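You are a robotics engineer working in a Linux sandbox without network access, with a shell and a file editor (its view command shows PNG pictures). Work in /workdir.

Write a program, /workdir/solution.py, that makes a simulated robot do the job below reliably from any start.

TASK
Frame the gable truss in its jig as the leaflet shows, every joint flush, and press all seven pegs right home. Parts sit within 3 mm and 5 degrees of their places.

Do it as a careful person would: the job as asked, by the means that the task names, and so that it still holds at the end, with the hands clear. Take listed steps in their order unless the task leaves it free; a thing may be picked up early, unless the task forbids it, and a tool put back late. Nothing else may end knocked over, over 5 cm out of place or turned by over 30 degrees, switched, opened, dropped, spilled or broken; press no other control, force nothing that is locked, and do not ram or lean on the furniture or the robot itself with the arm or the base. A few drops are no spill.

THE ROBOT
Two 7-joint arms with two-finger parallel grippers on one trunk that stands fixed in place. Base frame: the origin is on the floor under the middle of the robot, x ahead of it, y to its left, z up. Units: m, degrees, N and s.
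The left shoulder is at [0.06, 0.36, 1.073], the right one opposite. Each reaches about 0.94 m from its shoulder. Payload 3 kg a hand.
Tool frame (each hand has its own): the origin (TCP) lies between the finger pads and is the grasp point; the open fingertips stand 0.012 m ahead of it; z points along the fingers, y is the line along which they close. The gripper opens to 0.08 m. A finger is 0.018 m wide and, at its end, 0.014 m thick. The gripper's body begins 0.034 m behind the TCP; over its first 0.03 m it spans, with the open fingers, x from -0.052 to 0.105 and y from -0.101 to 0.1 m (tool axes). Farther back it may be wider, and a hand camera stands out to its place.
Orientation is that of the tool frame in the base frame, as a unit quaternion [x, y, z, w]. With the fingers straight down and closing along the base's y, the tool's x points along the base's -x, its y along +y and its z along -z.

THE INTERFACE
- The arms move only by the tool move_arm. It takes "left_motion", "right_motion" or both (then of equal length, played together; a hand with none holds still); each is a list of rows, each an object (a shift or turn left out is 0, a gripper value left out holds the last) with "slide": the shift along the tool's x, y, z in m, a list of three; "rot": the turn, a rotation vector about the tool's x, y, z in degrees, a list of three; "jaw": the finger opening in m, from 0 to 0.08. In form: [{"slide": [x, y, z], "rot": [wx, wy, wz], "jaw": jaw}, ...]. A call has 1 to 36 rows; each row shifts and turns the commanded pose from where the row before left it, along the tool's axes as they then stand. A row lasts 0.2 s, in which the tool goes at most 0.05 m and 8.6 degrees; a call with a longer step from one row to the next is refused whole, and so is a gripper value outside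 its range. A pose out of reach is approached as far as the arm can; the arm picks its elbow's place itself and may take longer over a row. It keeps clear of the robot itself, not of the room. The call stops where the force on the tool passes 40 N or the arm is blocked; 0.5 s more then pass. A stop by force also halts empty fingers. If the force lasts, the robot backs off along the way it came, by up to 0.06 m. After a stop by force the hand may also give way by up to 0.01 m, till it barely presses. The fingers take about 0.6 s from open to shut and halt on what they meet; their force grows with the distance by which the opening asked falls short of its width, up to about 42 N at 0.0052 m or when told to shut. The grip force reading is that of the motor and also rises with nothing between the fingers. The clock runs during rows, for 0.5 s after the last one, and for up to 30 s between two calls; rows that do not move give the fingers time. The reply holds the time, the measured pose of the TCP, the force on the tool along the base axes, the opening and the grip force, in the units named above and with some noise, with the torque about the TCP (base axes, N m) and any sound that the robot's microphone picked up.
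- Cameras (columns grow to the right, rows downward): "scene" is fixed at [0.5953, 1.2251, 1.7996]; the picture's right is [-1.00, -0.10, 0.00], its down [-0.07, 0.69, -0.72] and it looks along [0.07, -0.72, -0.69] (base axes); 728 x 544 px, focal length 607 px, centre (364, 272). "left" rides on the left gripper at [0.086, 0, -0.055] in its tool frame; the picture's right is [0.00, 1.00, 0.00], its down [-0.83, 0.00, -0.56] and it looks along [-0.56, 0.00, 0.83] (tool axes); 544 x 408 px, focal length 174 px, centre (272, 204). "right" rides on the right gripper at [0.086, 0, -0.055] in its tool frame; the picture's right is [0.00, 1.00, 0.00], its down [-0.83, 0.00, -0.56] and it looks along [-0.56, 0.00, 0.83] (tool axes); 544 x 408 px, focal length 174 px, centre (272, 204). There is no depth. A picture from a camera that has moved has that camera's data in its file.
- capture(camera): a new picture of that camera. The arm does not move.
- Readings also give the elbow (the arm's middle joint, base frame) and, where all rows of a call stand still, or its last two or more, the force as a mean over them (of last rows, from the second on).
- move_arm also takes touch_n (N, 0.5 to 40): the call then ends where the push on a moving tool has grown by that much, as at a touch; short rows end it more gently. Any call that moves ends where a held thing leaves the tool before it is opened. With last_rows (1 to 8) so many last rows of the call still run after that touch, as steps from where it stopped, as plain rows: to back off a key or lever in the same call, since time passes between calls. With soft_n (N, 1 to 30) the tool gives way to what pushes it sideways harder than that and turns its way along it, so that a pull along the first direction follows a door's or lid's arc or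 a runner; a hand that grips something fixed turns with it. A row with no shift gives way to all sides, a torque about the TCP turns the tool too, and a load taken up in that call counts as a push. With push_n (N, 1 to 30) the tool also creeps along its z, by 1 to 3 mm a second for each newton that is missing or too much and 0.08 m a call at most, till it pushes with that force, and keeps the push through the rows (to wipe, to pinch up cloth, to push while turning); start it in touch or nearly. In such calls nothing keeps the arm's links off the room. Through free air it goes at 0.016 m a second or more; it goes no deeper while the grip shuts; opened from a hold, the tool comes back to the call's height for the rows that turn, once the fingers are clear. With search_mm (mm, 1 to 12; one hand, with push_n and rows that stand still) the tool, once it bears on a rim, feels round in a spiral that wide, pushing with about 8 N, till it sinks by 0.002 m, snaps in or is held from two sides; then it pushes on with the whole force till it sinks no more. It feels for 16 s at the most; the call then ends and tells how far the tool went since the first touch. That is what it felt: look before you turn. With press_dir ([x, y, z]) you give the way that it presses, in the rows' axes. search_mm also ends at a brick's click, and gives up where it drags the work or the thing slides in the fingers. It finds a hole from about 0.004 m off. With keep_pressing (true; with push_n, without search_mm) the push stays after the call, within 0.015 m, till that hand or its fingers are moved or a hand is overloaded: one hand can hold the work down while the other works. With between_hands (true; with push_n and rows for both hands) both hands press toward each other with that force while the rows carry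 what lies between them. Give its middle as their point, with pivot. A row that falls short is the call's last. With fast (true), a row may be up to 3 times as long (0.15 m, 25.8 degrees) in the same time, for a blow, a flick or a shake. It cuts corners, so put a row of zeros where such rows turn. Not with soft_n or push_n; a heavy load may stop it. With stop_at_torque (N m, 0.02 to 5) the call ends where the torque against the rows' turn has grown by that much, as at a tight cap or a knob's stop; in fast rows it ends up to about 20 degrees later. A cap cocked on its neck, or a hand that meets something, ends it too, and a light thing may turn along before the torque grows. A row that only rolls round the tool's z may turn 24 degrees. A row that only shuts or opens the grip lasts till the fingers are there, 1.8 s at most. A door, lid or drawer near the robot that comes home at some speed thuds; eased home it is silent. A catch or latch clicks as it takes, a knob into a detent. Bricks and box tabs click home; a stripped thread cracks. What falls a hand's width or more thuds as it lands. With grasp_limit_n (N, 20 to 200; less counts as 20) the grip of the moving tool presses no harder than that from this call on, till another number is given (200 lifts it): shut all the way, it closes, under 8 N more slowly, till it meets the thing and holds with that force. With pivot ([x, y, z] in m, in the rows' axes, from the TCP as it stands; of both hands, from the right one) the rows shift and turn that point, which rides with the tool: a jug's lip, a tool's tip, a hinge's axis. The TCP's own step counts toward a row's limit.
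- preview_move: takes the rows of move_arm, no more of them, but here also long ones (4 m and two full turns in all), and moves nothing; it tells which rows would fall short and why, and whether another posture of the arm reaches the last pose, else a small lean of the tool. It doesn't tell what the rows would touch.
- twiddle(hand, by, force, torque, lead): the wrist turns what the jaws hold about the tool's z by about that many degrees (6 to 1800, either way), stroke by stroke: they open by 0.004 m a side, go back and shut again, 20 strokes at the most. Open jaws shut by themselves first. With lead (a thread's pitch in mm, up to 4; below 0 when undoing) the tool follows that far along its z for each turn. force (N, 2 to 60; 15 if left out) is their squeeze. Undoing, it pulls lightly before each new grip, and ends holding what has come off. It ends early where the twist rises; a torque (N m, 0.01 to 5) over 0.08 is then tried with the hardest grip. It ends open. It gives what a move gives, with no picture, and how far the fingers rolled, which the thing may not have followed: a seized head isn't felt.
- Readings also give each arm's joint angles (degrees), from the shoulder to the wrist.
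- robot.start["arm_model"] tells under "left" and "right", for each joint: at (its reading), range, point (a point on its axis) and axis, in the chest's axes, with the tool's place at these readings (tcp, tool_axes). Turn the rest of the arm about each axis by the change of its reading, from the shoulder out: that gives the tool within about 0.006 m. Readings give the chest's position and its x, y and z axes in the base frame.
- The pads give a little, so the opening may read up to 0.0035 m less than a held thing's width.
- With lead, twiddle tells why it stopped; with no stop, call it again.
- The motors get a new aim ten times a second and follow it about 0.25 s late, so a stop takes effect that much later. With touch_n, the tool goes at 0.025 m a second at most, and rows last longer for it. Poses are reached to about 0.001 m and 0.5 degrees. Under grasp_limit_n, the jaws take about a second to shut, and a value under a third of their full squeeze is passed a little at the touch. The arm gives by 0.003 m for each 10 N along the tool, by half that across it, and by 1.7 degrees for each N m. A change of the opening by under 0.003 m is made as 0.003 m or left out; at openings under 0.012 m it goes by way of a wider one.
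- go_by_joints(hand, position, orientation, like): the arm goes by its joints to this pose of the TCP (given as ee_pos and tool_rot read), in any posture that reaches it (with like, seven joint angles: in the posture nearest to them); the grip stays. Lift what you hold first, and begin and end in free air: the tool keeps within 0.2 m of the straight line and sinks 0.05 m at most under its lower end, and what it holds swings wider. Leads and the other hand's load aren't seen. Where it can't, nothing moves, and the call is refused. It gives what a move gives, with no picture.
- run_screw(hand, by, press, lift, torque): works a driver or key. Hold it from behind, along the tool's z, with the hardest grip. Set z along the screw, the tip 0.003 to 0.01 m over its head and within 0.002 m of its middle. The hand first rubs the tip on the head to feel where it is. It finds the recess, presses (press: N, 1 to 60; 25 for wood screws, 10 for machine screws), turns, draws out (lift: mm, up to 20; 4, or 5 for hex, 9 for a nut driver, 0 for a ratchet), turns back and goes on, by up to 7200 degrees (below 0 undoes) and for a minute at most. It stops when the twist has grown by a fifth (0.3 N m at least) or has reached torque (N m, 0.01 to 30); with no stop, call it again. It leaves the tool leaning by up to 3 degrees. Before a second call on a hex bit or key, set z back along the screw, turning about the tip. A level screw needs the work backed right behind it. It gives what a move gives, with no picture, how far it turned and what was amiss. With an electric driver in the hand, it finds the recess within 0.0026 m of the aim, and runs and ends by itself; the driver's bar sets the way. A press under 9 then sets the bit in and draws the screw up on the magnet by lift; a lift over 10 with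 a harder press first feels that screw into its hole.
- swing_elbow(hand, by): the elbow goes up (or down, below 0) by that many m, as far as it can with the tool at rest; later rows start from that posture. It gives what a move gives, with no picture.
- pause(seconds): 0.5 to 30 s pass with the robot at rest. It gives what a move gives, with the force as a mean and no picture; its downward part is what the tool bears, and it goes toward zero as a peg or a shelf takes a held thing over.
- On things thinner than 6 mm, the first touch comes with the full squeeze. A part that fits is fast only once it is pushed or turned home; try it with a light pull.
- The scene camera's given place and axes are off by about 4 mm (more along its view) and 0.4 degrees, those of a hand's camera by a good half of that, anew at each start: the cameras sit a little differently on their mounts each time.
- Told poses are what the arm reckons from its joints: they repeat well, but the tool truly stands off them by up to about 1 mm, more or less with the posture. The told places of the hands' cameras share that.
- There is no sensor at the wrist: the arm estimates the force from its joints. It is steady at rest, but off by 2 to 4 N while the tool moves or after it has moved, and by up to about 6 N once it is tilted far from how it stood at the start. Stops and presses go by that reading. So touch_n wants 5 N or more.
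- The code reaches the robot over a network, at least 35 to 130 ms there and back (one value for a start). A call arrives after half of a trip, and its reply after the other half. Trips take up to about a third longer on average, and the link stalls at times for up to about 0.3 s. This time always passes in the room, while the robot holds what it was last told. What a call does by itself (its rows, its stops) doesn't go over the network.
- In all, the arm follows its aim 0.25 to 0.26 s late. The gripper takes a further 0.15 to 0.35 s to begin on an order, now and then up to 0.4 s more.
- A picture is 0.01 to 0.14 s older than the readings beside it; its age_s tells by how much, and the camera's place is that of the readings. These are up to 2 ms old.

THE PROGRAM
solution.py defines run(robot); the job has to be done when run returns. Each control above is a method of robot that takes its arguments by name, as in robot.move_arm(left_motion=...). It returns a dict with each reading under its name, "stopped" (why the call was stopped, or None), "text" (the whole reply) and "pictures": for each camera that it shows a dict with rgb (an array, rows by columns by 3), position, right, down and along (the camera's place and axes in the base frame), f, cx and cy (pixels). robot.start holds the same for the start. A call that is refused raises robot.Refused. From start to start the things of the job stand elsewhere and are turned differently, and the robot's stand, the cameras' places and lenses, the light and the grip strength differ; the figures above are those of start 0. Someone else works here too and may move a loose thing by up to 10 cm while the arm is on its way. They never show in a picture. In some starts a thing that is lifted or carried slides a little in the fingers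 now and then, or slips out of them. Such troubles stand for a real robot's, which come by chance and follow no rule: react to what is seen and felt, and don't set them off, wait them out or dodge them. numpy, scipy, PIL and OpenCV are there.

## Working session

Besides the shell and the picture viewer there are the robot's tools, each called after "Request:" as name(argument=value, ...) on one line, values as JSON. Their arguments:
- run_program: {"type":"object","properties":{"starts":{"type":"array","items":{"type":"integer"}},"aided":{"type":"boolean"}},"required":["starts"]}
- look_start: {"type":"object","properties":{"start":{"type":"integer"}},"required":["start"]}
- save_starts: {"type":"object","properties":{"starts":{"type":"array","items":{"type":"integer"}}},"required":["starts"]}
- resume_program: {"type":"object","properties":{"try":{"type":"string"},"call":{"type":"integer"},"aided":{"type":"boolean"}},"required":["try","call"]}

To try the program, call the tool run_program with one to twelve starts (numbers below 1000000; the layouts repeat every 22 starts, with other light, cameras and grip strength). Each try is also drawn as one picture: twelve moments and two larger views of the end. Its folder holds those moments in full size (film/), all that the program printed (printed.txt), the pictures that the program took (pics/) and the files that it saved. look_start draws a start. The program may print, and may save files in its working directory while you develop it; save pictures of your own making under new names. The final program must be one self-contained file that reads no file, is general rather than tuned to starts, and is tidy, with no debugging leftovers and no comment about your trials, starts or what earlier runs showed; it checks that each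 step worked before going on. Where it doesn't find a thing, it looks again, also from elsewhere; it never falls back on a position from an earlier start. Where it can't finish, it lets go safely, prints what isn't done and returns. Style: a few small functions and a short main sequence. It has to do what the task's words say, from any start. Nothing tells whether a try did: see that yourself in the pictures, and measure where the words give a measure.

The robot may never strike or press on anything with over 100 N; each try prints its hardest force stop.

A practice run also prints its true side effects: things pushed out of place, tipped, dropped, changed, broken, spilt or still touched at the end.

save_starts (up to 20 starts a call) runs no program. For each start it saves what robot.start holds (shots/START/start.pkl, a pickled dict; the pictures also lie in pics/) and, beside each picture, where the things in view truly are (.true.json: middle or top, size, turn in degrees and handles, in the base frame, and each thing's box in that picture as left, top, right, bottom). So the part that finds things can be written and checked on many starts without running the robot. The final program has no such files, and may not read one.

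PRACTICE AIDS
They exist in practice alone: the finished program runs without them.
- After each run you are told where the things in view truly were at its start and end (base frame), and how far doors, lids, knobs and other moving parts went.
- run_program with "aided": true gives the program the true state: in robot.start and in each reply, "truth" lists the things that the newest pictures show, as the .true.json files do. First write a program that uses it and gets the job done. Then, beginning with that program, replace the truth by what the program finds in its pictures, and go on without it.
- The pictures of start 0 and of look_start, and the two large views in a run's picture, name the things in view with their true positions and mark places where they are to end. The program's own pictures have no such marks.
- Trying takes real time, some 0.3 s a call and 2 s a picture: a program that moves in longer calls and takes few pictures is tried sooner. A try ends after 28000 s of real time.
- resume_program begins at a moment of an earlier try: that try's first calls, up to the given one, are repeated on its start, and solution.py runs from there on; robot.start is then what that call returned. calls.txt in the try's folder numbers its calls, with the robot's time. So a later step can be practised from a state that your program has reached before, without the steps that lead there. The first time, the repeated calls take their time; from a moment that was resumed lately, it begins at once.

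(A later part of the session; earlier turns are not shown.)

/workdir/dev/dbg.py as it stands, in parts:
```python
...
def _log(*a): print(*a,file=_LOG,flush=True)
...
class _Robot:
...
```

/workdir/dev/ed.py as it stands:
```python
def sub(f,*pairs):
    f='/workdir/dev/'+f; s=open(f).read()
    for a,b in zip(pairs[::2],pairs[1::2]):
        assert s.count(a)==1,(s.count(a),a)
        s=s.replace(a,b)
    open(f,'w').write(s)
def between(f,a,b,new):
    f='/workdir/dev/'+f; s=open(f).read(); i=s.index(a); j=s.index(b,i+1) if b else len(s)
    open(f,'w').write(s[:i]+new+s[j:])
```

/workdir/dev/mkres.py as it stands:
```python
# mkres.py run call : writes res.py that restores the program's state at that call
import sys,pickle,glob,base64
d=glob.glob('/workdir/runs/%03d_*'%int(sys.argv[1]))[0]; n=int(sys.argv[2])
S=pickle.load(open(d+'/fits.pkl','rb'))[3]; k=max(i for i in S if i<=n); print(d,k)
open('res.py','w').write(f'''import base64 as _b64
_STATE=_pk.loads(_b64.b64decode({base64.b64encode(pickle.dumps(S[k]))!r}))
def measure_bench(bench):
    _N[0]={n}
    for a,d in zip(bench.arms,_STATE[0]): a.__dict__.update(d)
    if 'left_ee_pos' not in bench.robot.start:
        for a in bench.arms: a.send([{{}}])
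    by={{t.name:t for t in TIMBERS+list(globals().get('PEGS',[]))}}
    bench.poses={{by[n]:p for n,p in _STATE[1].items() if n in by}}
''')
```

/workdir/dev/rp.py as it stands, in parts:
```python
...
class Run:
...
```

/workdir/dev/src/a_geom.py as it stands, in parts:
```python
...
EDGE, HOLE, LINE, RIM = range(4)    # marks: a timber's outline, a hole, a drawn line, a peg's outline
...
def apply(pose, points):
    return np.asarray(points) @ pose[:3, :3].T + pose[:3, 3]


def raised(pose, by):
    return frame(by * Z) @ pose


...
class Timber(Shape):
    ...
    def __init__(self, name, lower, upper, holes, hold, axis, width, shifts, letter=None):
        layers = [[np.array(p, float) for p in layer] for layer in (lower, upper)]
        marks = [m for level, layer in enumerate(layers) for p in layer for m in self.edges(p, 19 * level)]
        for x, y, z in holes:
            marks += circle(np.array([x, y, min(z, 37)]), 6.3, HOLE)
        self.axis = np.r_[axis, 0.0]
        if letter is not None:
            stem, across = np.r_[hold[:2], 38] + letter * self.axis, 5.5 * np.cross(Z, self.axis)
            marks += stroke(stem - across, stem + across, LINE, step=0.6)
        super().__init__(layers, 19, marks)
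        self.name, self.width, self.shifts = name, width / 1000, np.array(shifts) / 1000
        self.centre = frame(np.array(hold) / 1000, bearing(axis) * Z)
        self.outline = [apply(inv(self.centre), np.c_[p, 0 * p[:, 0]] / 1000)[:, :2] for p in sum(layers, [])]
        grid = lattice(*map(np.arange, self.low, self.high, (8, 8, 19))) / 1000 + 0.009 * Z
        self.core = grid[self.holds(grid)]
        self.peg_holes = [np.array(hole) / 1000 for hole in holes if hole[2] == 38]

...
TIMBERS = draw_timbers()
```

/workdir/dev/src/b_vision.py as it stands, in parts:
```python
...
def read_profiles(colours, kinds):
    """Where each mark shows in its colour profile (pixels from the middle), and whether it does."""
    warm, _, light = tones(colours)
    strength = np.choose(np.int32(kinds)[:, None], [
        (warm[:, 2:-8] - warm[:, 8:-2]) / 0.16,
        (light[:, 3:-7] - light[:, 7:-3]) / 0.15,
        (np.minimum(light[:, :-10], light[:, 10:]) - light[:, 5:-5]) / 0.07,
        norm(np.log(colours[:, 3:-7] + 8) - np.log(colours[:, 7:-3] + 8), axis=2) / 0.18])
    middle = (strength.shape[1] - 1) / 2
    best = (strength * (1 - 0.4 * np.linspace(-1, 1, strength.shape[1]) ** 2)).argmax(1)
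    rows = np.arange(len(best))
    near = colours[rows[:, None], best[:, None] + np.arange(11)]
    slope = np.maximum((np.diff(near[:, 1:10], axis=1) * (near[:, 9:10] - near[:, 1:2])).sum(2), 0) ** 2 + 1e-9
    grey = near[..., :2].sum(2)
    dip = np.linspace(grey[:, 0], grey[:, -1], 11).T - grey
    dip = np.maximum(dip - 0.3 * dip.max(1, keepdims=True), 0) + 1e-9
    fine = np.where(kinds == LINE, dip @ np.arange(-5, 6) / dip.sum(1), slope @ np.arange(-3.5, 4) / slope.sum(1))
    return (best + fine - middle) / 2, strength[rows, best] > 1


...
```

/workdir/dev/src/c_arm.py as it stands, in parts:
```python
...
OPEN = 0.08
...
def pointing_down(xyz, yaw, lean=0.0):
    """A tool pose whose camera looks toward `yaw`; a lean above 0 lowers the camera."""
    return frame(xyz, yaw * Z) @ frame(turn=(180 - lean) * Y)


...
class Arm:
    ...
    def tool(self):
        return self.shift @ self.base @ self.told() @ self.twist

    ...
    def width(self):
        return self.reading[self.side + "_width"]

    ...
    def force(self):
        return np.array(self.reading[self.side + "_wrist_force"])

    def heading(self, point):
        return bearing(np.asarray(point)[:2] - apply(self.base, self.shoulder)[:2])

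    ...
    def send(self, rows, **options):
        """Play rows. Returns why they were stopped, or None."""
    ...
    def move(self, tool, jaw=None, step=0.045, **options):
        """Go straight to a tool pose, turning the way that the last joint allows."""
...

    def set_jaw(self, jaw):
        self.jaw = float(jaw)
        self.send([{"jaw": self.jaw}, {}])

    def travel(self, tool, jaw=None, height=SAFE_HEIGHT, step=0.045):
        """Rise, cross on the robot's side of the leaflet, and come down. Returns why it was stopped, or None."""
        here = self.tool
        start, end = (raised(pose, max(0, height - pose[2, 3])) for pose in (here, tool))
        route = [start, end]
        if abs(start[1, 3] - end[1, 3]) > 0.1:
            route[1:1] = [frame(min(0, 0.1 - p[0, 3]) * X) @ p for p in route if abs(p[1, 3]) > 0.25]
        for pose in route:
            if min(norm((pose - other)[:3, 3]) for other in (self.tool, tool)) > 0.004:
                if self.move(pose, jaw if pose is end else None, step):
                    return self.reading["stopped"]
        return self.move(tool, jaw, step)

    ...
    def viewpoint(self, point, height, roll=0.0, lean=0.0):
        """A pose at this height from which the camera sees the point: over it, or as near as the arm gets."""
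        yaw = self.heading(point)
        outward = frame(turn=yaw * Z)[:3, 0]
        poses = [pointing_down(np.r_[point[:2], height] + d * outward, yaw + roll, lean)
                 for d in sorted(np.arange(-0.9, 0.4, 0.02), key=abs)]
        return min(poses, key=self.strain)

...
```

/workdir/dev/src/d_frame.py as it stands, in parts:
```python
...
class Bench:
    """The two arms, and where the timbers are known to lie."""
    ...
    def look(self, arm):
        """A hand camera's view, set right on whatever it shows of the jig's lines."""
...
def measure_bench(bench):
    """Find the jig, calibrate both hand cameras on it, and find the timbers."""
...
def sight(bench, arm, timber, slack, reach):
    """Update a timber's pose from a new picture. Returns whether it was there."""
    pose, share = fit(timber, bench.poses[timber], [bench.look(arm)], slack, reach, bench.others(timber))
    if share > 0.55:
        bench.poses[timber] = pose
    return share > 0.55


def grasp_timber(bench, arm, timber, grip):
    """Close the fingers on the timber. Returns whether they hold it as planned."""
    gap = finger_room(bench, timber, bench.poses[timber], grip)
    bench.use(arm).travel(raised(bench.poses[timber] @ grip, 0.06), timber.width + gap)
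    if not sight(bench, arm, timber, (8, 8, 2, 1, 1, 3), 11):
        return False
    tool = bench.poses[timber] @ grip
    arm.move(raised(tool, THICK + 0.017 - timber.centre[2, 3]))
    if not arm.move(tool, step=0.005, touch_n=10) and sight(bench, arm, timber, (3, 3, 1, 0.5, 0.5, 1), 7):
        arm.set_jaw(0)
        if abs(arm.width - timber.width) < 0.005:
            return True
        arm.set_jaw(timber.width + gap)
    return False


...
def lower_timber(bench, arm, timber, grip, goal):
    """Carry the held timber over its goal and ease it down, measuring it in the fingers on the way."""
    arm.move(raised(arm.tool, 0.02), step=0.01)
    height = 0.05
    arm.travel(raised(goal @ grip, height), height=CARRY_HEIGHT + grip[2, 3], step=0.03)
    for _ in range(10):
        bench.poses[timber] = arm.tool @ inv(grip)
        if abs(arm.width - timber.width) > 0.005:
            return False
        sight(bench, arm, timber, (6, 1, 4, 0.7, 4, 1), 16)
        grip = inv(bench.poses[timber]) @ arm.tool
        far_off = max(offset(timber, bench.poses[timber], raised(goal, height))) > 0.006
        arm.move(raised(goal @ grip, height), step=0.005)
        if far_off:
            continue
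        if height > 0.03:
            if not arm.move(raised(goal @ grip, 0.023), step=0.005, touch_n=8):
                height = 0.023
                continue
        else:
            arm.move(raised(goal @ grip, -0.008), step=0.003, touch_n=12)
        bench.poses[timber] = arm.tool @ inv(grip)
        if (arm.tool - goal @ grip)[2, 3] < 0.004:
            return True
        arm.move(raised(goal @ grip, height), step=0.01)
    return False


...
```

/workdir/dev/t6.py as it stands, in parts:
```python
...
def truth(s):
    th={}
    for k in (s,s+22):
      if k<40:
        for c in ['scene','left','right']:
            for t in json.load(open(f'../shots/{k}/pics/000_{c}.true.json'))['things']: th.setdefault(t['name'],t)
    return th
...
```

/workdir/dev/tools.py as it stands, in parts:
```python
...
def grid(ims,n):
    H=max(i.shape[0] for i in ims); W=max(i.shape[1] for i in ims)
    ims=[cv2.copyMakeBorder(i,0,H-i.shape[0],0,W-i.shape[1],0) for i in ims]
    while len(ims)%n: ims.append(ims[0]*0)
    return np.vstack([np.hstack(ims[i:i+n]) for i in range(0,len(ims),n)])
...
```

```bash
cd /workdir; sed -n '30,$p' runs/009_start19/log.txt | grep -v "travel.*\]  *$" | cut -c1-170
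```

```text
   fit#12 sight tie beam [26] 1.00 d [-0.1 -0.3 -1.7] [-0.24 -0.38 -0.03] at [-149.9   27.4  -13.2] [ 0.47  0.09 -0.27]
27 l grasp_timber [-150.    27.9   41.3] w54.1 F [0.2, -0.2, -2.4]    
28 l grasp_timber [-149.2   28.1    2.5] w54.1 F [-1.6, 0.8, 0.2] {'touch_n': 10}   
   fit#14 sight tie beam [29] 0.99 d [-0.3  0.2  0.5] [-0.06  0.29 -0.02] at [-150.1   27.1  -12.7] [ 0.18  0.03 -0.29]
30 l grasp_timber [-149.9   28.2    2.8] w38.0 F [-1.6, -0.4, -2.0]   STOP row 1 (left hand): passed its limit at 46 N  
31 l lower_timber [-150.3   27.5   15.7] w38.0 F [-1.8, 0.3, -3.9]   STOP row 3 (left hand): the held thing left the tool 
   fit#16 sight tie beam [35] 0.07 d [-9.9 -0.2  6.9] [ 0.06  8.02 -1.67] at [ -0.2 -10.1  57. ] [-7.97  0.19 -1.93]
36 l lower_timber [-0.2  0.2 66.2] w37.7 F [-0.5, -0.3, -3.3]    
37 l lower_timber [ 0.   0.1 38.6] w37.7 F [0.7, -1.3, -1.2] {'touch_n': 8}   
   fit#18 sight tie beam [38] 0.04 d [-3.   0.3  3.5] [-0.02 -2.88  0.45] at [-0.3 -3.2 26. ] [2.92 0.09 0.19]
39 l lower_timber [-0.1 -0.  38.9] w37.7 F [0.7, -1.2, -1.2]    
40 l lower_timber [ 0.5 -0.6 14.9] w37.7 F [-1.2, -0.7, -2.2] {'touch_n': 12}  STOP row 15 (left hand): changed by as much as was asked 
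41 l place_timber [-0.6 -0.  15.1] w43.7 F [-0.6, -1.1, -1.9]    
42 l place_timber [-1.4  1.2 94.9] w43.7 F [-0.9, -2.3, -3.6]    
   fit#20 sight tie beam [43] 0.00 d [ -0.8  -0.4 -14.8] [ 4.03 -1.31 -0.41] at [  1.   -1.7 -16. ] [ 1.37  4.14 -0.68]
>> find_timber ('tie beam', [45, 47], 0.99, '[-151.2   27.4    2.9] [ 0.01  1.24 -0.24]')
>> find_timber ('tie beam', [45, 47], 0.98, '[-151.1   27.3    3.4] [ 0.02  1.4  -0.24]')
>> plan_carry ('tie beam', 'left', '[0. 0. 0.] [-180.    0.    0.]', '[0. 0. 0.] [0. 0. 0.]', True)
   fit#24 sight tie beam [50] 1.00 d [ 0.  -0.4  0.2] [-0.74 -0.43  0.04] at [-150.7   27.4  -12.9] [ 0.44  0.49 -0.2 ]
51 l grasp_timber [-152.    27.7   41.8] w53.6 F [-0.6, -1.6, -1.3]    
52 l grasp_timber [-151.7   27.3    3.2] w53.6 F [0.4, 0.3, -1.8] {'touch_n': 10}   
   fit#26 sight tie beam [53] 0.99 d [-0.3  0.2  0.3] [-0.13  0.31 -0.04] at [-150.9   27.1  -12.6] [ 0.12  0.36 -0.24]
54 l grasp_timber [-151.9   27.6    3.5] w38.2 F [-0.7, 0.2, 0.6]    
55 l lower_timber [-152.9   27.5   23.2] w38.0 F [-1.4, 0.0, -6.7]    
   fit#28 sight tie beam [59] 0.95 d [-0.6  0.2  0.1] [0.08 0.31 0.11] at [-1.4  0.6 50. ] [-0.23  0.09  0.35]
60 l lower_timber [-1.1  1.1 66.3] w38.0 F [-0.6, -0.7, -4.8]    
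61 l lower_timber [-0.3  1.6 38.9] w38.0 F [-0.5, -2.4, -6.5] {'touch_n': 8}   
   fit#30 sight tie beam [62] 0.92 d [-0.2  0.3  0.1] [-0.01  0.08  0.07] at [-0.9  0.7 23. ] [-0.31  0.09  0.42]
63 l lower_timber [-0.6  1.3 38.9] w38.0 F [-0.5, -2.5, -6.5]    
64 l lower_timber [-0.6  0.5 19.9] w38.0 F [1.0, -0.4, -3.9] {'touch_n': 12}  STOP row 11 (left hand): changed by as much as was asked 
65 l lower_timber [-0.5  2.  38.7] w38.0 F [-2.3, -3.2, -5.9]    
   fit#32 sight tie beam [66] 0.95 d [ 0.  -0.3  0.1] [ 0.06 -0.74 -0.01] at [-0.4  1.4 22.9] [0.75 0.15 0.  ]
67 l lower_timber [-0.2  1.8 38.6] w38.0 F [-1.1, -1.7, -6.5]    
68 l lower_timber [-0.2  0.4 15.1] w38.0 F [0.7, -3.0, -3.6] {'touch_n': 12}  STOP row 13 (left hand): changed by as much as was asked 
69 l place_timber [ 0.6  1.6 15.2] w43.9 F [-2.6, -1.4, -1.9]    
70 l place_timber [ 0.6  1.5 95. ] w43.9 F [-0.6, 0.9, -2.8]    
   fit#34 sight tie beam [71] 1.00 d [ 1.3 -0.6  0.9] [-0.28 -0.12  0.04] at [0.1 1.2 0.2] [-0.35 -0.37  0.04]
>> plan_carry ('tie beam', 'left', '[0. 0. 0.] [-180.    0.    0.]', '[0. 0. 0.] [0. 0. 0.]', True)
   fit#36 sight tie beam [73] 0.98 d [-0.1  0.  -0.3] [ 0.02 -0.18 -0.01] at [ 0.1  1.1 -0. ] [-0.17 -0.35  0.03]
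74 l grasp_timber [ 0.6  2.4 55.1] w54.1 F [-0.2, -1.2, -2.6]    
75 l grasp_timber [ 0.7  1.7 16.3] w54.1 F [-0.6, -1.0, -2.7] {'touch_n': 10}   
   fit#38 sight tie beam [76] 0.94 d [-1.   0.1 -0.5] [ 0.08 -0.2  -0.02] at [ 0.   0.1 -0.6] [ 0.03 -0.27  0.01]
77 l grasp_timber [ 0.5  2.  16.2] w38.0 F [-0.1, -0.8, -2.4]    
78 l lower_timber [ 1.6  2.8 36.3] w38.0 F [-2.5, -1.0, -5.0]    
   fit#40 sight tie beam [82] 1.00 d [-2.1  0.3 -0.5] [0.1  1.11 0.09] at [ 0.8 -1.8 49.4] [-0.84  0.19  0.14]
83 l lower_timber [ 1.2  2.6 66.6] w38.0 F [-1.7, -0.9, -5.5]    
84 l lower_timber [ 0.8  2.5 39.2] w38.0 F [-1.0, 0.4, -6.7] {'touch_n': 8}   
   fit#42 sight tie beam [85] 0.95 d [ 0.1 -0.1  0.1] [ 0.17  0.01 -0.04] at [ 0.6  0.6 22.6] [0.29 0.2  0.18]
86 l lower_timber [ 1.   2.6 39.4] w38.0 F [-0.9, 0.3, -6.5]    
87 l lower_timber [ 0.7  2.  16.2] w38.0 F [-1.2, -0.3, -6.1] {'touch_n': 12}  STOP row 14 (left hand): changed by as much as was asked 
88 l place_timber [ 1.8  2.4 16.2] w43.9 F [-1.5, -0.7, -1.1]    
89 l place_timber [ 2.2  2.6 95.8] w43.9 F [-0.8, 0.3, -4.3]    
   fit#44 sight tie beam [90] 0.99 d [ 0.9 -0.3  0.5] [-0.4   0.37 -0.01] at [0.7 1.1 0.1] [-0.24 -0.2   0.01]
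>> place_timber ('tie beam', array([1.4, 1.6]))
>> plan_carry ('king post', 'left', '[0. 0. 0.] [-180.    0.    0.]', '[0. 0. 0.] [0. 0. 0.]', True)
   fit#45 look Jig [93] 0.00 d [0. 0. 0.] [0. 0. 0.] 
   fit#46 sight king post [93] 0.98 d [-1.  -0.3 -1.5] [-0.18 -0.08 -0.02] at [-28.6 588.6 -13.6] [  0.11   0.11 169.04]
94 l grasp_timber [ 66.1 588.6  44.3] w73.1 F [-1.9, 1.6, -1.6]    
95 l grasp_timber [ 67.4 589.1  13.9] w73.1 F [-0.8, -1.5, -2.0] {'touch_n': 10}   
   fit#47 look Jig [96] 0.00 d [0. 0. 0.] [0. 0. 0.] 
   fit#48 sight king post [96] 0.85 d [ 0.4  0.  -0.3] [0.04 0.03 0.03] at [-29.  588.7 -13.9] [  0.07   0.17 169.07]
97 l grasp_timber [ 66.9 589.1  14. ] w56.9 F [-2.0, -1.1, -3.6]    
98 l lower_timber [ 67.1 589.4  33.9] w56.9 F [-2.1, 0.7, -5.9]    
   fit#50 sight king post [102] 0.38 d [ 0.6 -0.1 -0.1] [ 0.14 -0.34  0.07] at [ 0.8  0.2 49.6] [ 0.14 -0.83  0.32]
103 l lower_timber [96.8  0.1 77.2] w56.9 F [0.3, 0.1, -3.3]    
104 l lower_timber [97.  -0.  49.5] w56.9 F [-1.4, -0.9, -4.2] {'touch_n': 8}   
   fit#52 sight king post [105] 0.73 d [0.6 0.  0. ] [-0.06 -0.26  0.07] at [ 1.   0.3 21.9] [-0.07 -0.75  0.31]
106 l lower_timber [96.5  0.1 49.8] w56.9 F [-1.4, -2.8, -4.1]    
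107 l lower_timber [97.1  0.7 27.7] w56.9 F [-1.2, -0.5, -2.6] {'touch_n': 12}  STOP row 14 (left hand): changed by as much as was asked 
108 l place_timber [96.1  0.1 27.3] w62.9 F [-1.5, 0.3, -0.5]    
109 l place_timber [ 95.3  -0.1 107.1] w62.9 F [-3.9, -1.7, -4.5]    
   fit#54 sight king post [110] 0.98 d [-0.7 -0.1 -0.1] [-0.08  0.18  0.01] at [ 0.4  0.8 -0.2] [-0.26 -0.23  0.32]
>> place_timber ('king post', array([1.7, 0.9]))
>> plan_carry ('left strut', 'left', '[0. 0. 0.] [ -0. 180.  -0.]', '[0. 0. 0.] [0. 0. 0.]', True)
   fit#55 look Jig [114] 0.00 d [0. 0. 0.] [0. 0. 0.] 
   fit#56 sight left strut [114] 0.99 d [ 1.2 -0.3 -0.1] [-0.3   0.36 -0.03] at [-253.6  428.9  -13. ] [-0.34 -0.05 33.64]
115 l grasp_timber [-164.   494.1   42.4] w48.1 F [-0.1, -1.4, -1.4]    
116 l grasp_timber [-163.8  493.6   15. ] w48.1 F [-1.5, -1.4, -1.7] {'touch_n': 10}   
   fit#57 look Jig [117] 0.00 d [0. 0. 0.] [0. 0. 0.] 
   fit#58 sight left strut [117] 0.94 d [-0.2  0.1  0.1] [-0.04 -0.02  0.  ] at [-253.6  428.7  -13. ] [-0.34 -0.09 33.64]
118 l grasp_timber [-163.8  493.7   14.8] w32.0 F [-1.3, -1.6, -1.7]    
119 l lower_timber [-163.8  493.4   34.8] w32.0 F [-1.9, -0.7, -3.3]    
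   fit#60 sight left strut [123] 1.00 d [ 0.9 -0.6 -0.3] [0.02 0.   0.06] at [ 1.3  0.3 50.1] [0.06 0.11 0.11]
124 l lower_timber [89.7 64.1 78.2] w32.0 F [-1.2, 1.0, -3.7]    
125 l lower_timber [89.4 64.5 51.1] w32.0 F [-0.5, -0.3, -1.4] {'touch_n': 8}   
   fit#62 sight left strut [126] 1.00 d [-0.2  0.   0.3] [ 0.1   0.29 -0.05] at [ 0.1  0.  23.2] [-0.11  0.36  0.05]
127 l lower_timber [89.3 64.8 51. ] w32.0 F [-1.7, -1.7, -3.0]    
128 l lower_timber [89.9 65.1 28. ] w32.0 F [-2.9, -1.5, -1.2] {'touch_n': 12}  STOP row 15 (left hand): changed by as much as was asked 
129 l place_timber [89.8 65.1 28. ] w38.0 F [-3.1, -1.4, -1.3]    
130 l place_timber [ 89.4  65.1 107.6] w38.0 F [-1.6, -0.1, -4.0]    
   fit#64 sight left strut [131] 1.00 d [ 0.1  0.  -0.9] [-0.18 -0.04  0.13] at [ 0.7  0.6 -1. ] [-0.19 -0.06  0.19]
>> place_timber ('left strut', array([1. , 1.2]))
>> plan_carry ('right strut', 'left', '[ 0. -0.  0.] [  0. 168.   0.]', '[0. 0. 0.] [0. 0. 0.]', True)
   fit#65 look Jig [134] 0.00 d [0. 0. 0.] [0. 0. 0.] 
   fit#66 sight right strut [134] 1.00 d [ 1.6 -1.8  3.3] [ 0.33 -0.01 -0.11] at [-250.8 -427.1  -10.1] [  0.05  -0.13 -23.33]
135 l grasp_timber [-160.8 -492.    43.5] w48.1 F [-1.2, 0.6, -3.0]    
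136 l grasp_timber [-160.4 -492.3   16.9] w48.1 F [-2.5, -0.2, -0.7] {'touch_n': 10}   
   fit#67 look Jig [137] 0.00 d [0. 0. 0.] [0. 0. 0.] 
   fit#68 sight right strut [137] 0.90 d [ 0.  -0.4 -0.2] [ 0.01 -0.14 -0.07] at [-251.2 -427.2  -10.3] [ -0.07  -0.2  -23.4 ]
138 l grasp_timber [-160.6 -492.3   17.1] w32.0 F [-2.0, -0.7, 0.4]    
139 l lower_timber [-160.4 -492.3   35.7] w32.0 F [-0.9, -1.1, -4.0]    
   fit#70 sight right strut [143] 0.88 d [0.1 0.1 0.4] [ 0.06 -0.11 -0.19] at [-0.3 -0.3 49.9] [ 0.01 -0.33 -0.32]
144 l lower_timber [ 89.7 -64.8  77. ] w32.0 F [-1.4, -0.2, -2.8]    
145 l lower_timber [ 90.5 -64.6  49.7] w32.0 F [-1.7, 0.7, -0.2] {'touch_n': 8}   
   fit#72 sight right strut [146] 1.00 d [ 0.6 -0.2  0. ] [ 0.03 -0.05  0.28] at [ 0.6 -0.8 22.6] [-0.26 -0.39 -0.05]
147 l lower_timber [ 90.3 -63.9  49.9] w32.0 F [-0.8, 0.4, -1.8]    
148 l lower_timber [ 90.5 -64.7  27.5] w32.0 F [-0.7, 0.3, -2.4] {'touch_n': 12}  STOP row 16 (left hand): changed by as much as was asked 
149 l place_timber [ 90.5 -64.7  27.4] w38.0 F [-0.6, 0.2, -3.1]    
150 l place_timber [ 90.7 -65.3 106.9] w38.0 F [-0.1, -0.6, -2.8]    
   fit#74 sight right strut [151] 1.00 d [-1.1  0.5 -0.6] [ 0.15  0.24 -0.19] at [ 0.5  0.5 -0.3] [ 0.22 -0.2  -0.09]
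>> place_timber ('right strut', array([1. , 0.4]))
>> plan_carry ('left rafter', 'left', '[0. 0. 0.] [  0. 180.   0.]', '[0. 0. 0.] [0. 0. 0.]', True)
   fit#75 look Jig [154] 0.00 d [0. 0. 0.] [0. 0. 0.] 
   fit#76 sight left rafter [154] 1.00 d [ 0.5  0.6 -1.4] [ 0.1  -0.01 -0.13] at [ 32.1 298.2 -13.2] [-0.08  0.07 47.25]
155 l grasp_timber [105.3 462.   43.2] w54.1 F [-3.0, 1.5, -1.7]    
156 l grasp_timber [104.9 461.7  15.9] w54.1 F [-1.3, -1.1, -2.0] {'touch_n': 10}   
   fit#77 look Jig [157] 0.00 d [0. 0. 0.] [0. 0. 0.] 
   fit#78 sight left rafter [157] 1.00 d [ 0.6 -0.1 -0.3] [0.   0.13 0.06] at [ 32.7 298.  -13.6] [-0.02  0.19 47.31]
158 l grasp_timber [104.9 461.8  15.6] w38.0 F [-0.4, -1.3, -2.3]    
159 l lower_timber [105.4 461.5  36.5] w38.0 F [-1.3, -2.1, -4.2]    
   fit#80 sight left rafter [164] 0.94 d [-0.1 -0.3 -1.3] [-0.08  0.25  0.01] at [ 0.1 -0.5 48.8] [0.27 0.34 0.1 ]
165 l lower_timber [ 72.3 163.2  79.1] w38.0 F [-2.6, 0.0, -3.9]    
166 l lower_timber [ 72.6 163.7  52.1] w38.0 F [-0.3, -1.9, -3.0] {'touch_n': 8}   
   fit#81 look Jig [167] 0.00 d [0. 0. 0.] [0. 0. 0.] 
   fit#82 sight left rafter [167] 0.94 d [-0.1  0.4  0.1] [-0.06  0.26  0.13] at [ 0.5  0.1 22.9] [0.45 0.55 0.22]
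168 l lower_timber [ 73.3 163.2  52.7] w38.0 F [-2.1, 1.4, -3.9]    
169 l lower_timber [ 73.1 162.9  28.5] w38.0 F [-1.1, -1.3, -2.7] {'touch_n': 12}  STOP row 15 (left hand): changed by as much as was asked 
170 l place_timber [ 73.2 162.9  28.5] w43.9 F [-1.3, -0.6, -2.2]    
171 l place_timber [ 73.  163.1 108.6] w43.9 F [-1.0, -2.7, -6.5]    
   fit#83 look Jig [172] 0.51 d [ 0. -0.  0.] [ 0. -0.  0.] 
   fit#84 sight left rafter [172] 0.99 d [-0.6 -0.2  0.5] [-0.05  0.05 -0.03] at [ 0.3 -0.6 -0.4] [-0.    0.21  0.09]
>> place_timber ('left rafter', array([0.8, 0.9]))
>> plan_carry ('right rafter', 'right', '[0. 0. 0.] [ -0. 180.  -0.]', '[0. 0. 0.] [0. 0. 0.]', True)
   fit#86 sight right rafter [178] 0.92 d [-0.6  0.5 -1.2] [0.12 0.32 0.1 ] at [  60.8 -268.5  -12.6] [ -0.22  -0.13 129.78]
179 r grasp_timber [ 133.4 -432.4   41.8] w54.1 F [0.4, -0.1, -0.6]    
180 r grasp_timber [ 133.8 -432.7   15.6] w54.1 F [-0.6, -0.8, -0.5] {'touch_n': 10}   
   fit#88 sight right rafter [181] 0.67 d [ 0.5 -0.3 -0.3] [ 0.04  0.06 -0.08] at [  60.4 -268.1  -12.9] [ -0.31  -0.12 129.7 ]
182 r grasp_timber [ 133.5 -432.7   15.7] w38.0 F [0.0, -1.0, 1.0]    
183 r lower_timber [ 134.  -432.5   35.8] w38.0 F [0.0, -0.4, -3.1]    
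   fit#89 look Jig [188] 0.00 d [0. 0. 0.] [0. 0. 0.] 
   fit#90 sight right rafter [188] 0.61 d [ 1.   0.2 -0. ] [ 0.07 -0.22 -0.39] at [ 0.9  0.3 50.5] [ 0.29 -0.29 -0.58]
189 r lower_timber [  72.6 -165.8   79.7] w38.0 F [-0.9, 1.2, -2.2]    
190 r lower_timber [  72.3 -165.6   52.2] w38.0 F [-0.6, -1.4, -2.5] {'touch_n': 8}   
   fit#91 look Jig [191] 0.00 d [0. 0. 0.] [0. 0. 0.] 
   fit#92 sight right rafter [191] 0.72 d [ 0.1  0.1 -0.9] [ 0.01  0.67 -0.11] at [ 1.  -0.3 22.7] [-0.23  0.12 -0.33]
192 r lower_timber [  71.7 -165.3   52.6] w38.0 F [-0.9, -1.4, -1.9]    
193 r lower_timber [  72.4 -165.    38. ] w38.0 F [-2.0, 0.2, -0.7] {'touch_n': 12}  STOP row 11 (right hand): changed by as much as was asked 
194 r lower_timber [  70.6 -165.5   52.3] w38.0 F [0.1, -1.3, -1.7]    
   fit#93 look Jig [195] 0.00 d [0. 0. 0.] [0. 0. 0.] 
   fit#94 sight right rafter [195] 0.67 d [-0.1 -0.3 -0.2] [ 0.02 -1.39 -0.15] at [-0.3 -0.6 23. ] [ 0.94 -0.79  0.03]
196 r lower_timber [  70.5 -165.6   51.5] w38.0 F [0.1, -1.3, -1.0]    
197 r lower_timber [  70.9 -165.6   27.5] w38.0 F [-0.1, 1.6, 0.9] {'touch_n': 12}  STOP row 17 (right hand): changed by as much as was asked 
198 r place_timber [  70.9 -165.7   27.4] w43.9 F [-0.6, 0.9, 0.3]    
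199 r place_timber [  70.6 -165.7  107.5] w43.9 F [-1.8, 0.9, 0.2]    
   fit#95 look Jig [200] 0.00 d [0. 0. 0.] [0. 0. 0.] 
   fit#96 sight right rafter [200] 0.94 d [-1.  -0.1  1.3] [0.14 0.01 0.21] at [-0.8 -1.4 -0.2] [-0.07  0.18 -0.01]
>> place_timber ('right rafter', array([1.7, 0.8]))
```

```bash
cd /workdir/dev; python3 rp.py 9 50 52 88 90 94 48
```

```text
50 king post 0.38 [ 0.8  0.2 49.6] [ 0.1 -0.8  0.3]
52 king post 0.73 [ 1.   0.3 21.9] [-0.1 -0.8  0.3]
88 right rafter 0.67 [  60.4 -268.1  -12.9] [ -0.3  -0.1 129.7]
90 right rafter 0.61 [ 0.9  0.3 50.5] [ 0.3 -0.3 -0.6]
94 right rafter 0.67 [-0.3 -0.6 23. ] [ 0.9 -0.8  0. ]
48 king post 0.85 [-29.  588.7 -13.9] [  0.1   0.2 169.1]
```

View /tmp/o.png

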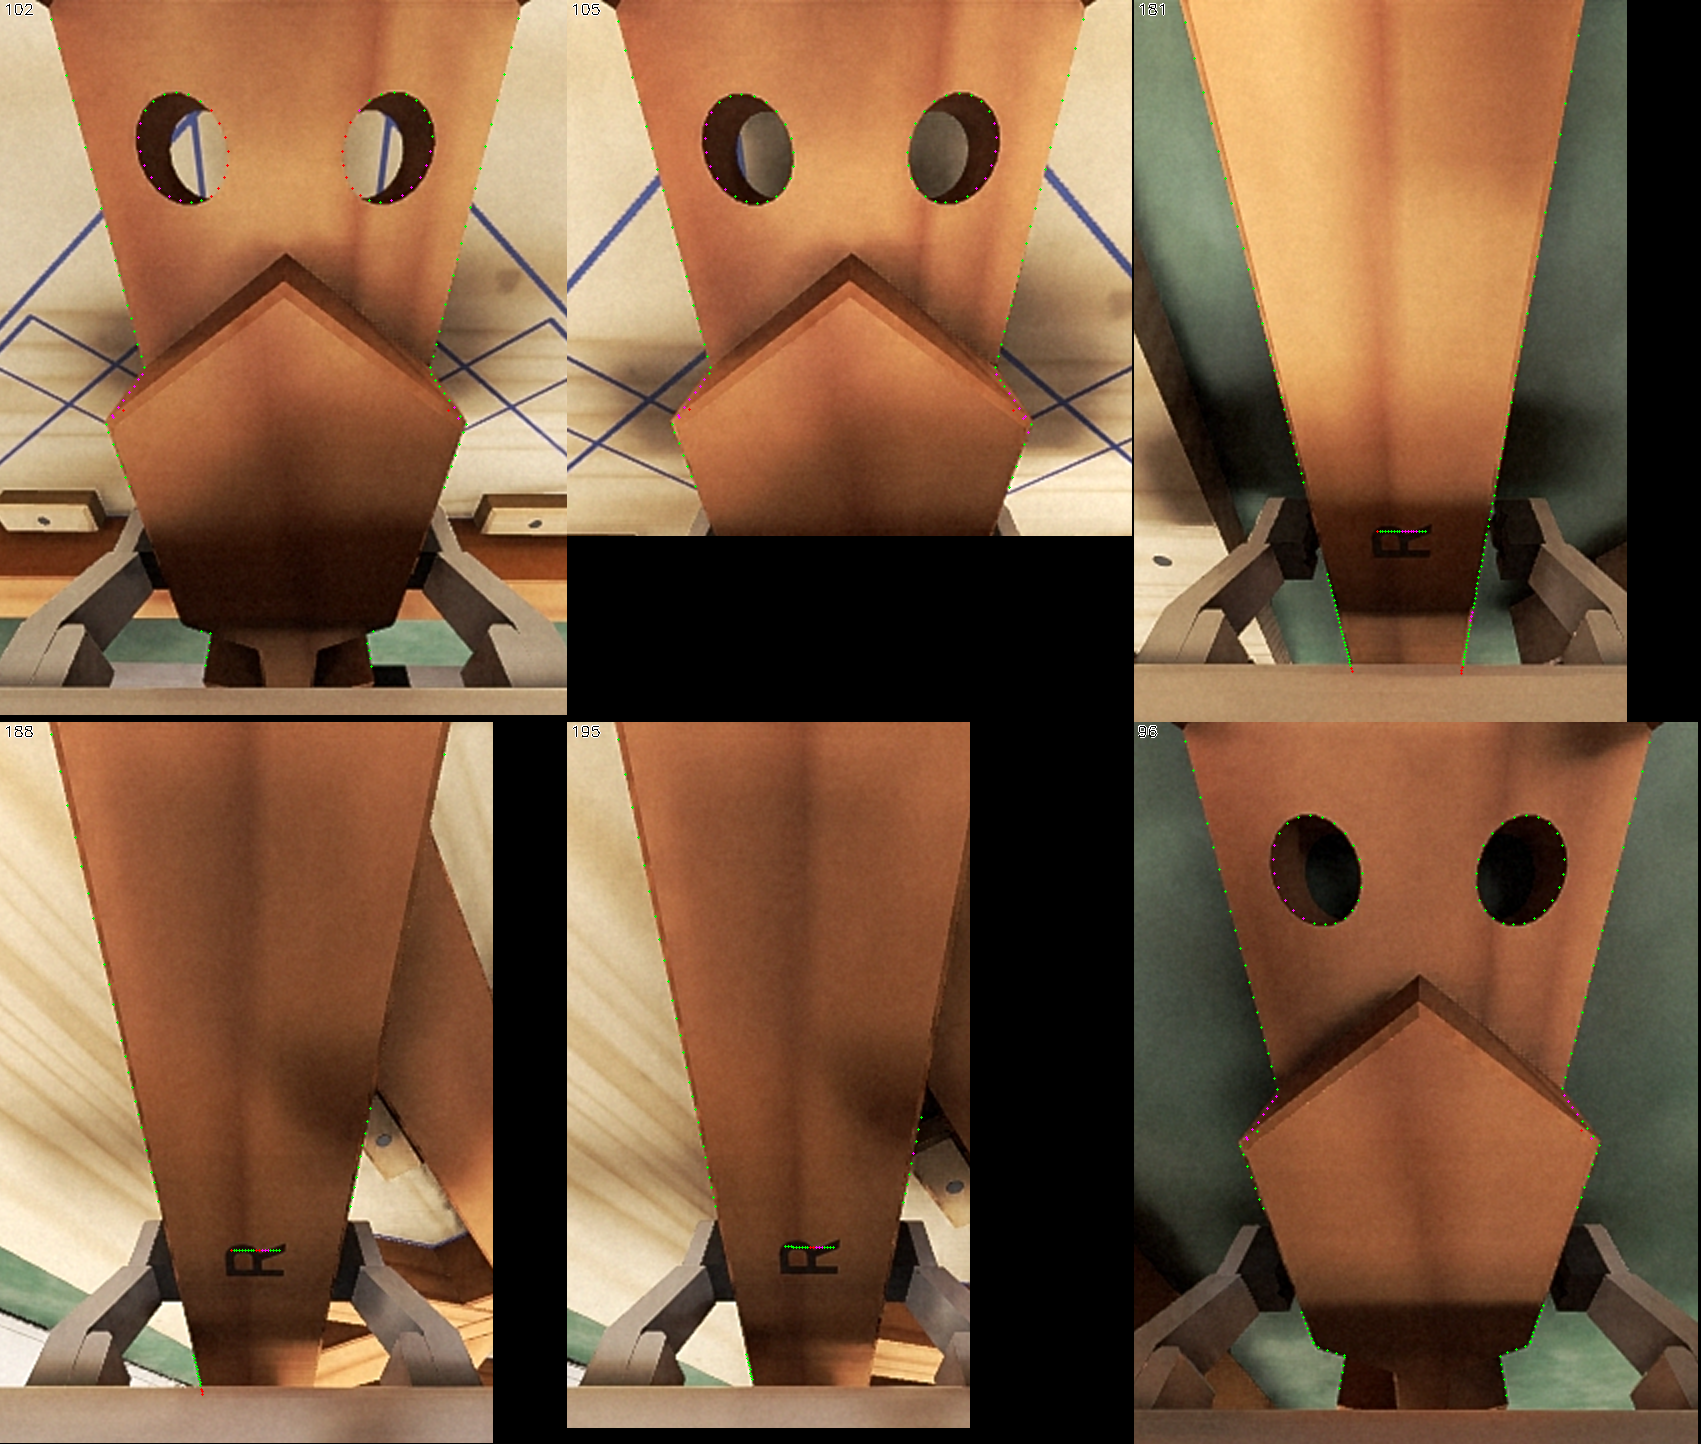

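```bash
cd /workdir/dev; python3 - <<'E'
from ed import *
sub('src/a_geom.py',"6.3, HOLE","6.5, HOLE")
sub('src/b_vision.py',"""    strength = np.choose(np.int32(kinds)[:, None], [
        (warm[:, 2:-8] - warm[:, 8:-2]) / 0.16,
        (light[:, 3:-7] - light[:, 7:-3]) / 0.15,
""","""    cooler = (warm[:, 2:-8] - warm[:, 8:-2]) / 0.16
    strength = np.choose(np.int32(kinds)[:, None], [
        cooler,
        np.maximum(cooler, (light[:, 3:-7] - light[:, 7:-3]) / 0.15),
""")
between('src/c_arm.py',"    def set_jaw(","    def travel(",'''    def set_jaw(self, *openings):
        self.jaw = float(openings[-1])
        if self.send([{"jaw": float(opening)} for opening in openings] + [{}]):
            self.send([{"jaw": self.jaw}, {}])

    def close_on(self, width):
        """Ease the fingers shut. Returns whether they hold a thing of this width."""
        self.set_jaw(width + 0.003, width, 0)
        return self.holds(width)

    def holds(self, width):
        return abs(self.width - width) < 0.004

''')
sub('src/d_frame.py',"""        arm.set_jaw(0)
        if abs(arm.width - timber.width) < 0.005:
""","""        if arm.close_on(timber.width):
""","if abs(arm.width - timber.width) > 0.005:","if not arm.holds(timber.width):")
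E
python3 mkres.py 9 200; cat > ex1.py <<'E'
def _tr(b,name):
    return [(apply(b.arms[1].base,t['centre'])*1000,{k:v for k,v in t.items() if k not in ('centre','name','box','size')}) for t in (_Robot.truth['things'] if isinstance(_Robot.truth,dict) else _Robot.truth) if t['name']==name]
def _run(robot):
    b=Bench(robot); measure_bench(b); a=b.arms[1]
    def near(p):
        return min(_tr(b,'oak peg'),key=lambda t:norm(t[0][:2]/1000-p[:2]))
    for h,roll,lean,d in ((.14,0,-10,(0.06,0)),(.10,50,0,(.02,.04)),(.10,-50,0,(.02,-.04))):
        a.travel(a.viewpoint(np.add((.103,-.57),d),h,roll,lean),OPEN); b.look(a)
    _log(_tr(b,'oak peg'))
    p=near(np.array([.06,-.516]))[0]/1000; top=p+.0275*Z
    T=pointing_down(top-.003*Z,a.heading(top))
    a.travel(raised(T,.03),.03); b.look(a); a.move(T,step=.005,touch_n=8); b.look(a)
    _log(a.close_on(.012),a.reading['right_grasp_force']); a.move(raised(T,.03),step=.008); a.move(raised(T,.07)); b.look(a); _log(near(a.tool[:3,3]))
    hole=apply(b.poses[TIMBERS[5]],(0,-.26,.038)); hole[2]=.038
    G=pointing_down(hole+.052*Z,a.heading(hole))
    a.travel(raised(G,.03),height=.12); sight(b,a,TIMBERS[5],(2,2,.3,.1,.1,.5),5)
    hole=apply(b.poses[TIMBERS[5]],(0,-.26,.038)); hole[2]=.038; _log(hole*1000)
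    G=pointing_down(hole+.052*Z,a.heading(hole))
    a.move(raised(G,.012)); sight(b,a,TIMBERS[5],(2,2,.3,.1,.1,.5),5)
    a.move(raised(G,.004)); b.look(a); _log(near(hole))
    for d in (4,8,12,16): a.move(raised(G,-d/1000),step=.002,touch_n=10)
    b.look(a); _log(near(hole))
    a.set_jaw(.03); a.move(raised(G,.02)); b.look(a); _log(near(hole))
    a.set_jaw(0); a.move(raised(G,-.03),step=.002,touch_n=6); 
    for k in range(9):
        a.move(raised(a.shift@a.base@a.aim@a.twist,-.003),step=.002)
        if a.force[2]>28: break
    b.look(a); _log(near(hole))
    a.move(raised(G,.03)); b.look(a); _log(near(hole))
E
./build.sh dbg.py res.py ex1.py
```

```text
/workdir/runs/009_start19 200
```

Request:
resume_program(try="009_start19", call=200, aided=true)

```text
start 19: the program ran to its end; ended at 400 s after 44 calls; force stops 1, the hardest at 46 N; side effects: none; picture: runs/010_start19/film.png
truly, at the start (base frame, m): tie beam middle [0.494, 0.178, 0.759], turned -90.0 degrees; king post middle [0.719, 0.737, 0.759], turned 169.0 degrees; left strut middle [0.479, 0.635, 0.759], turned -93.0 degrees; right strut middle [0.482, -0.334, 0.759], turned -76.0 degrees; left rafter middle [0.748, 0.612, 0.759], turned -6.0 degrees; right rafter middle [0.776, -0.282, 0.759], turned 3.0 degrees; oak peg middle [0.705, -0.366, 0.775], turned -124.0 degrees; oak peg middle [0.741, -0.39, 0.775], turned -124.0 degrees; oak peg middle [0.776, -0.414, 0.775], turned -124.0 degrees; oak peg middle [0.812, -0.438, 0.775], turned -124.0 degrees; oak peg middle [0.681, -0.401, 0.775], turned -124.0 degrees; oak peg middle [0.717, -0.425, 0.775], turned -124.0 degrees; oak peg middle [0.753, -0.449, 0.775], turned -124.0 degrees; peg block middle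 [0.747, -0.42, 0.754], turned -124.0 degrees
truly, at the end (base frame, m): tie beam middle [0.643, 0.149, 0.771], turned -90.0 degrees; king post middle [0.731, 0.15, 0.771], turned 0.0 degrees; left strut middle [0.729, 0.209, 0.771], turned -127.0 degrees; right strut middle [0.728, 0.092, 0.771], turned -53.0 degrees; left rafter middle [0.716, 0.313, 0.771], turned -53.0 degrees; right rafter middle [0.716, -0.014, 0.771], turned -127.0 degrees; oak peg middle [0.644, -0.111, 0.78], turned -101.0 degrees; oak peg middle [0.741, -0.39, 0.775], turned -124.0 degrees; oak peg middle [0.776, -0.414, 0.775], turned -124.0 degrees; oak peg middle [0.812, -0.438, 0.775], turned -124.0 degrees; oak peg middle [0.681, -0.401, 0.775], turned -124.0 degrees; oak peg middle [0.717, -0.425, 0.775], turned -124.0 degrees; oak peg middle [0.753, -0.449, 0.775], turned -124.0 degrees; peg block middle [0.747, -0.42, 0.754], turned -124.0 degrees
real s 54
```

```bash
cd /workdir/dev; cut -c1-260 ../runs/010_start19/log.txt; cat > sh.py <<'E'
import sys
from rp import *
r=Run(int(sys.argv[1])); crop=sys.argv[2]=='c'; ids=[int(a) for a in sys.argv[3:]] or sorted(r.files)
ims=[]
for i in ids:
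    im=cv2.imread(r.files[i])
    if crop: im=cv2.resize(im[130:345,172:372],None,fx=2,fy=2,interpolation=cv2.INTER_CUBIC)
    else: im=cv2.resize(im,(544,408))
    cv2.putText(im,str(i),(3,14),0,.5,(255,255,255),2); cv2.putText(im,str(i),(3,14),0,.5,(0,0,0),1); ims.append(im)
cv2.imwrite('/tmp/o.png',grid(ims,4 if crop else 3))
E
python3 sh.py 10 c
```

```text
201 r travel [ 100.1 -568.5  140.5] w43.9 F [-1.1, -0.6, 0.6]    
202 r travel [ 143.  -567.8  140.7] w80.1 F [-1.0, 0.7, 0.3]    
   fit#0 look Jig [203] 0.00 d [0. 0. 0.] [0. 0. 0.] 
204 r travel [ 123.9 -529.7  100.5] w80.1 F [-0.3, -1.1, -1.2]    
   fit#1 look Jig [205] 0.00 d [0. 0. 0.] [0. 0. 0.] 
206 r travel [ 123.2 -610.1  100.1] w80.1 F [0.5, 0.7, -1.0]    
   fit#2 look Jig [207] 0.00 d [0. 0. 0.] [0. 0. 0.] 
[(array([  61.4, -516.5,   25.4]), {'yaw': -124.0, 'tilt': 0, 'foot_top_z': [0.748, 0.803]}), (array([  97.5, -540.4,   25.4]), {'yaw': -124.0, 'tilt': 0, 'foot_top_z': [0.748, 0.803]}), (array([ 132.5, -564.4,   25.4]), {'yaw': -124.0, 'tilt': 0, 'foot_top_z'
208 r travel [  62.3 -516.1   95.3] w29.9 F [-1.6, -0.5, -1.3]    
209 r travel [  62.3 -516.    80.1] w29.9 F [-0.9, 0.2, -0.5]    
   fit#3 look Jig [210] 0.00 d [0. 0. 0.] [0. 0. 0.] 
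211 r _run [  61.  -516.    49.6] w29.9 F [-1.0, -0.7, 1.4] {'touch_n': 8}   
   fit#4 look Jig [212] 0.00 d [0. 0. 0.] [0. 0. 0.] 
213 r close_on [  61.4 -515.9   49.6] w11.2 F [-0.9, -0.6, 1.4]    
True 32.1
214 r _run [  61.5 -515.9   80. ] w11.2 F [-0.9, 1.1, -1.0]    
215 r _run [  61.4 -516.6  119.9] w11.2 F [-0.3, 0.3, -1.0]    
   fit#5 look Jig [216] 0.00 d [0. 0. 0.] [0. 0. 0.] 
(array([  60.4, -517.6,   96.4]), {'yaw': -124.0, 'tilt': 0, 'foot_top_z': [0.818, 0.873]})
217 r travel [  -0.4 -260.9  119.5] w11.2 F [-0.2, -0.4, -0.8]    
   fit#6 look Jig [218] 0.00 d [0. 0. 0.] [0. 0. 0.] 
   fit#7 sight right rafter [218] 0.87 d [-0.5 -0.5 -0.2] [-0.02 -0.05  0.08] at [-0.7 -2.1 -0.4] [-0.04  0.14  0.07]
[  -0.6 -262.2   38. ]
219 r _run [  -0.2 -262.   102. ] w11.2 F [-1.2, -0.2, -0.4]    
   fit#8 look Jig [220] 0.00 d [0. 0. 0.] [0. 0. 0.] 
   fit#9 sight right rafter [220] 0.85 d [ 0.2  0.8 -0.2] [-0.02 -0.04  0.18] at [-1.2 -1.4 -0.5] [-0.02  0.1   0.25]
221 r _run [  -0.4 -262.    93.1] w11.2 F [0.1, -0.6, -0.1]    
   fit#10 look Jig [222] 0.00 d [0. 0. 0.] [0. 0. 0.] 
(array([  -0.3, -262.7,   69.6]), {'yaw': -100.0, 'tilt': 0, 'foot_top_z': [0.792, 0.847]})
223 r _run [  -0.4 -262.2   85.4] w11.2 F [-1.6, -0.6, 0.1] {'touch_n': 10}   
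224 r _run [  -0.4 -262.    81.1] w11.2 F [-1.8, -0.3, 0.2] {'touch_n': 10}   
225 r _run [  -1.  -262.2   77.4] w11.2 F [-0.8, -0.2, -0.5] {'touch_n': 10}   
226 r _run [  -1.  -262.3   73.7] w11.2 F [0.1, 0.1, -0.7] {'touch_n': 10}   
   fit#11 look Jig [227] 0.00 d [0. 0. 0.] [0. 0. 0.] 
(array([  -1.3, -262.7,   49.6]), {'yaw': -100.0, 'tilt': 1, 'foot_top_z': [0.772, 0.827]})
228 r _run [  -0.9 -261.6   73.5] w30.2 F [0.1, 0.1, -0.6]    
229 r _run [  -0.4 -262.2  109.8] w30.2 F [-2.4, -0.2, -0.5]    
   fit#12 look Jig [230] 0.00 d [0. 0. 0.] [0. 0. 0.] 
(array([  -1.3, -262.7,   46.6]), {'yaw': -100.0, 'tilt': 1, 'foot_top_z': [0.769, 0.824]})
231 r _run [  -0.6 -262.4  109.7] w0.0 F [-2.3, -0.2, -0.4]    
232 r _run [  -0.9 -262.2   82.3] w0.0 F [-0.1, 0.2, 1.1] {'touch_n': 6}  STOP row 22 (right hand): changed by as much as was asked 
233 r _run [  -0.7 -261.8   81.4] w0.0 F [-0.5, 0.4, 3.4]    
234 r _run [  -0.5 -261.8   78.8] w0.0 F [-1.5, -0.2, 5.0]  LAG [0.4 0.4 2.5] [40.0, 35.8, -17.6, 107.6, 16.1, 39.0, -10.3]  
235 r _run [  -0.2 -261.9   76.3] w0.0 F [-0.9, -0.6, 4.9]    
236 r _run [   0.  -261.7   75.3] w0.0 F [-1.4, -0.6, 8.7]    
237 r _run [   0.1 -261.3   74.4] w0.0 F [-1.9, -0.4, 11.5]  LAG [0.3 0.6 4.1] [39.8, 36.4, -17.3, 107.4, 16.3, 38.5, -10.5]  
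238 r _run [   0.  -261.6   70.8] w0.0 F [-2.5, -0.2, 10.2]  LAG [0.2 0.3 3.5] [39.6, 36.8, -17.2, 107.4, 16.4, 38.2, -10.6]  ['heard: snap']
239 r _run [   0.  -261.3   70.3] w0.0 F [-4.8, -0.4, 15.0]  LAG [0.2 0.6 6. ] [39.5, 36.9, -17.1, 107.3, 16.5, 38.1, -10.6]  
240 r _run [   0.1 -261.3   70.3] w0.0 F [-7.7, -1.6, 21.1]  LAG [0.3 0.6 9. ] [39.5, 36.9, -17.0, 107.2, 16.5, 38.1, -10.7]  
241 r _run [   0.1 -261.3   70.2] w0.0 F [-7.7, -1.6, 26.4]  LAG [ 0.3  0.6 11.9] [39.4, 36.9, -17.0, 107.4, 16.5, 37.8, -10.7]  
   fit#13 look Jig [242] 0.00 d [0. 0. 0.] [0. 0. 0.] 
(array([  -0.3, -261.7,   30.6]), {'yaw': -101.0, 'tilt': 2, 'foot_top_z': [0.752, 0.807]})
243 r _run [  -1.  -262.1  118.1] w0.0 F [-1.6, -0.3, 0.1]    
   fit#14 look Jig [244] 0.00 d [0. 0. 0.] [0. 0. 0.] 
(array([  -0.3, -261.7,   30.6]), {'yaw': -101.0, 'tilt': 1, 'foot_top_z': [0.752, 0.807]})
```

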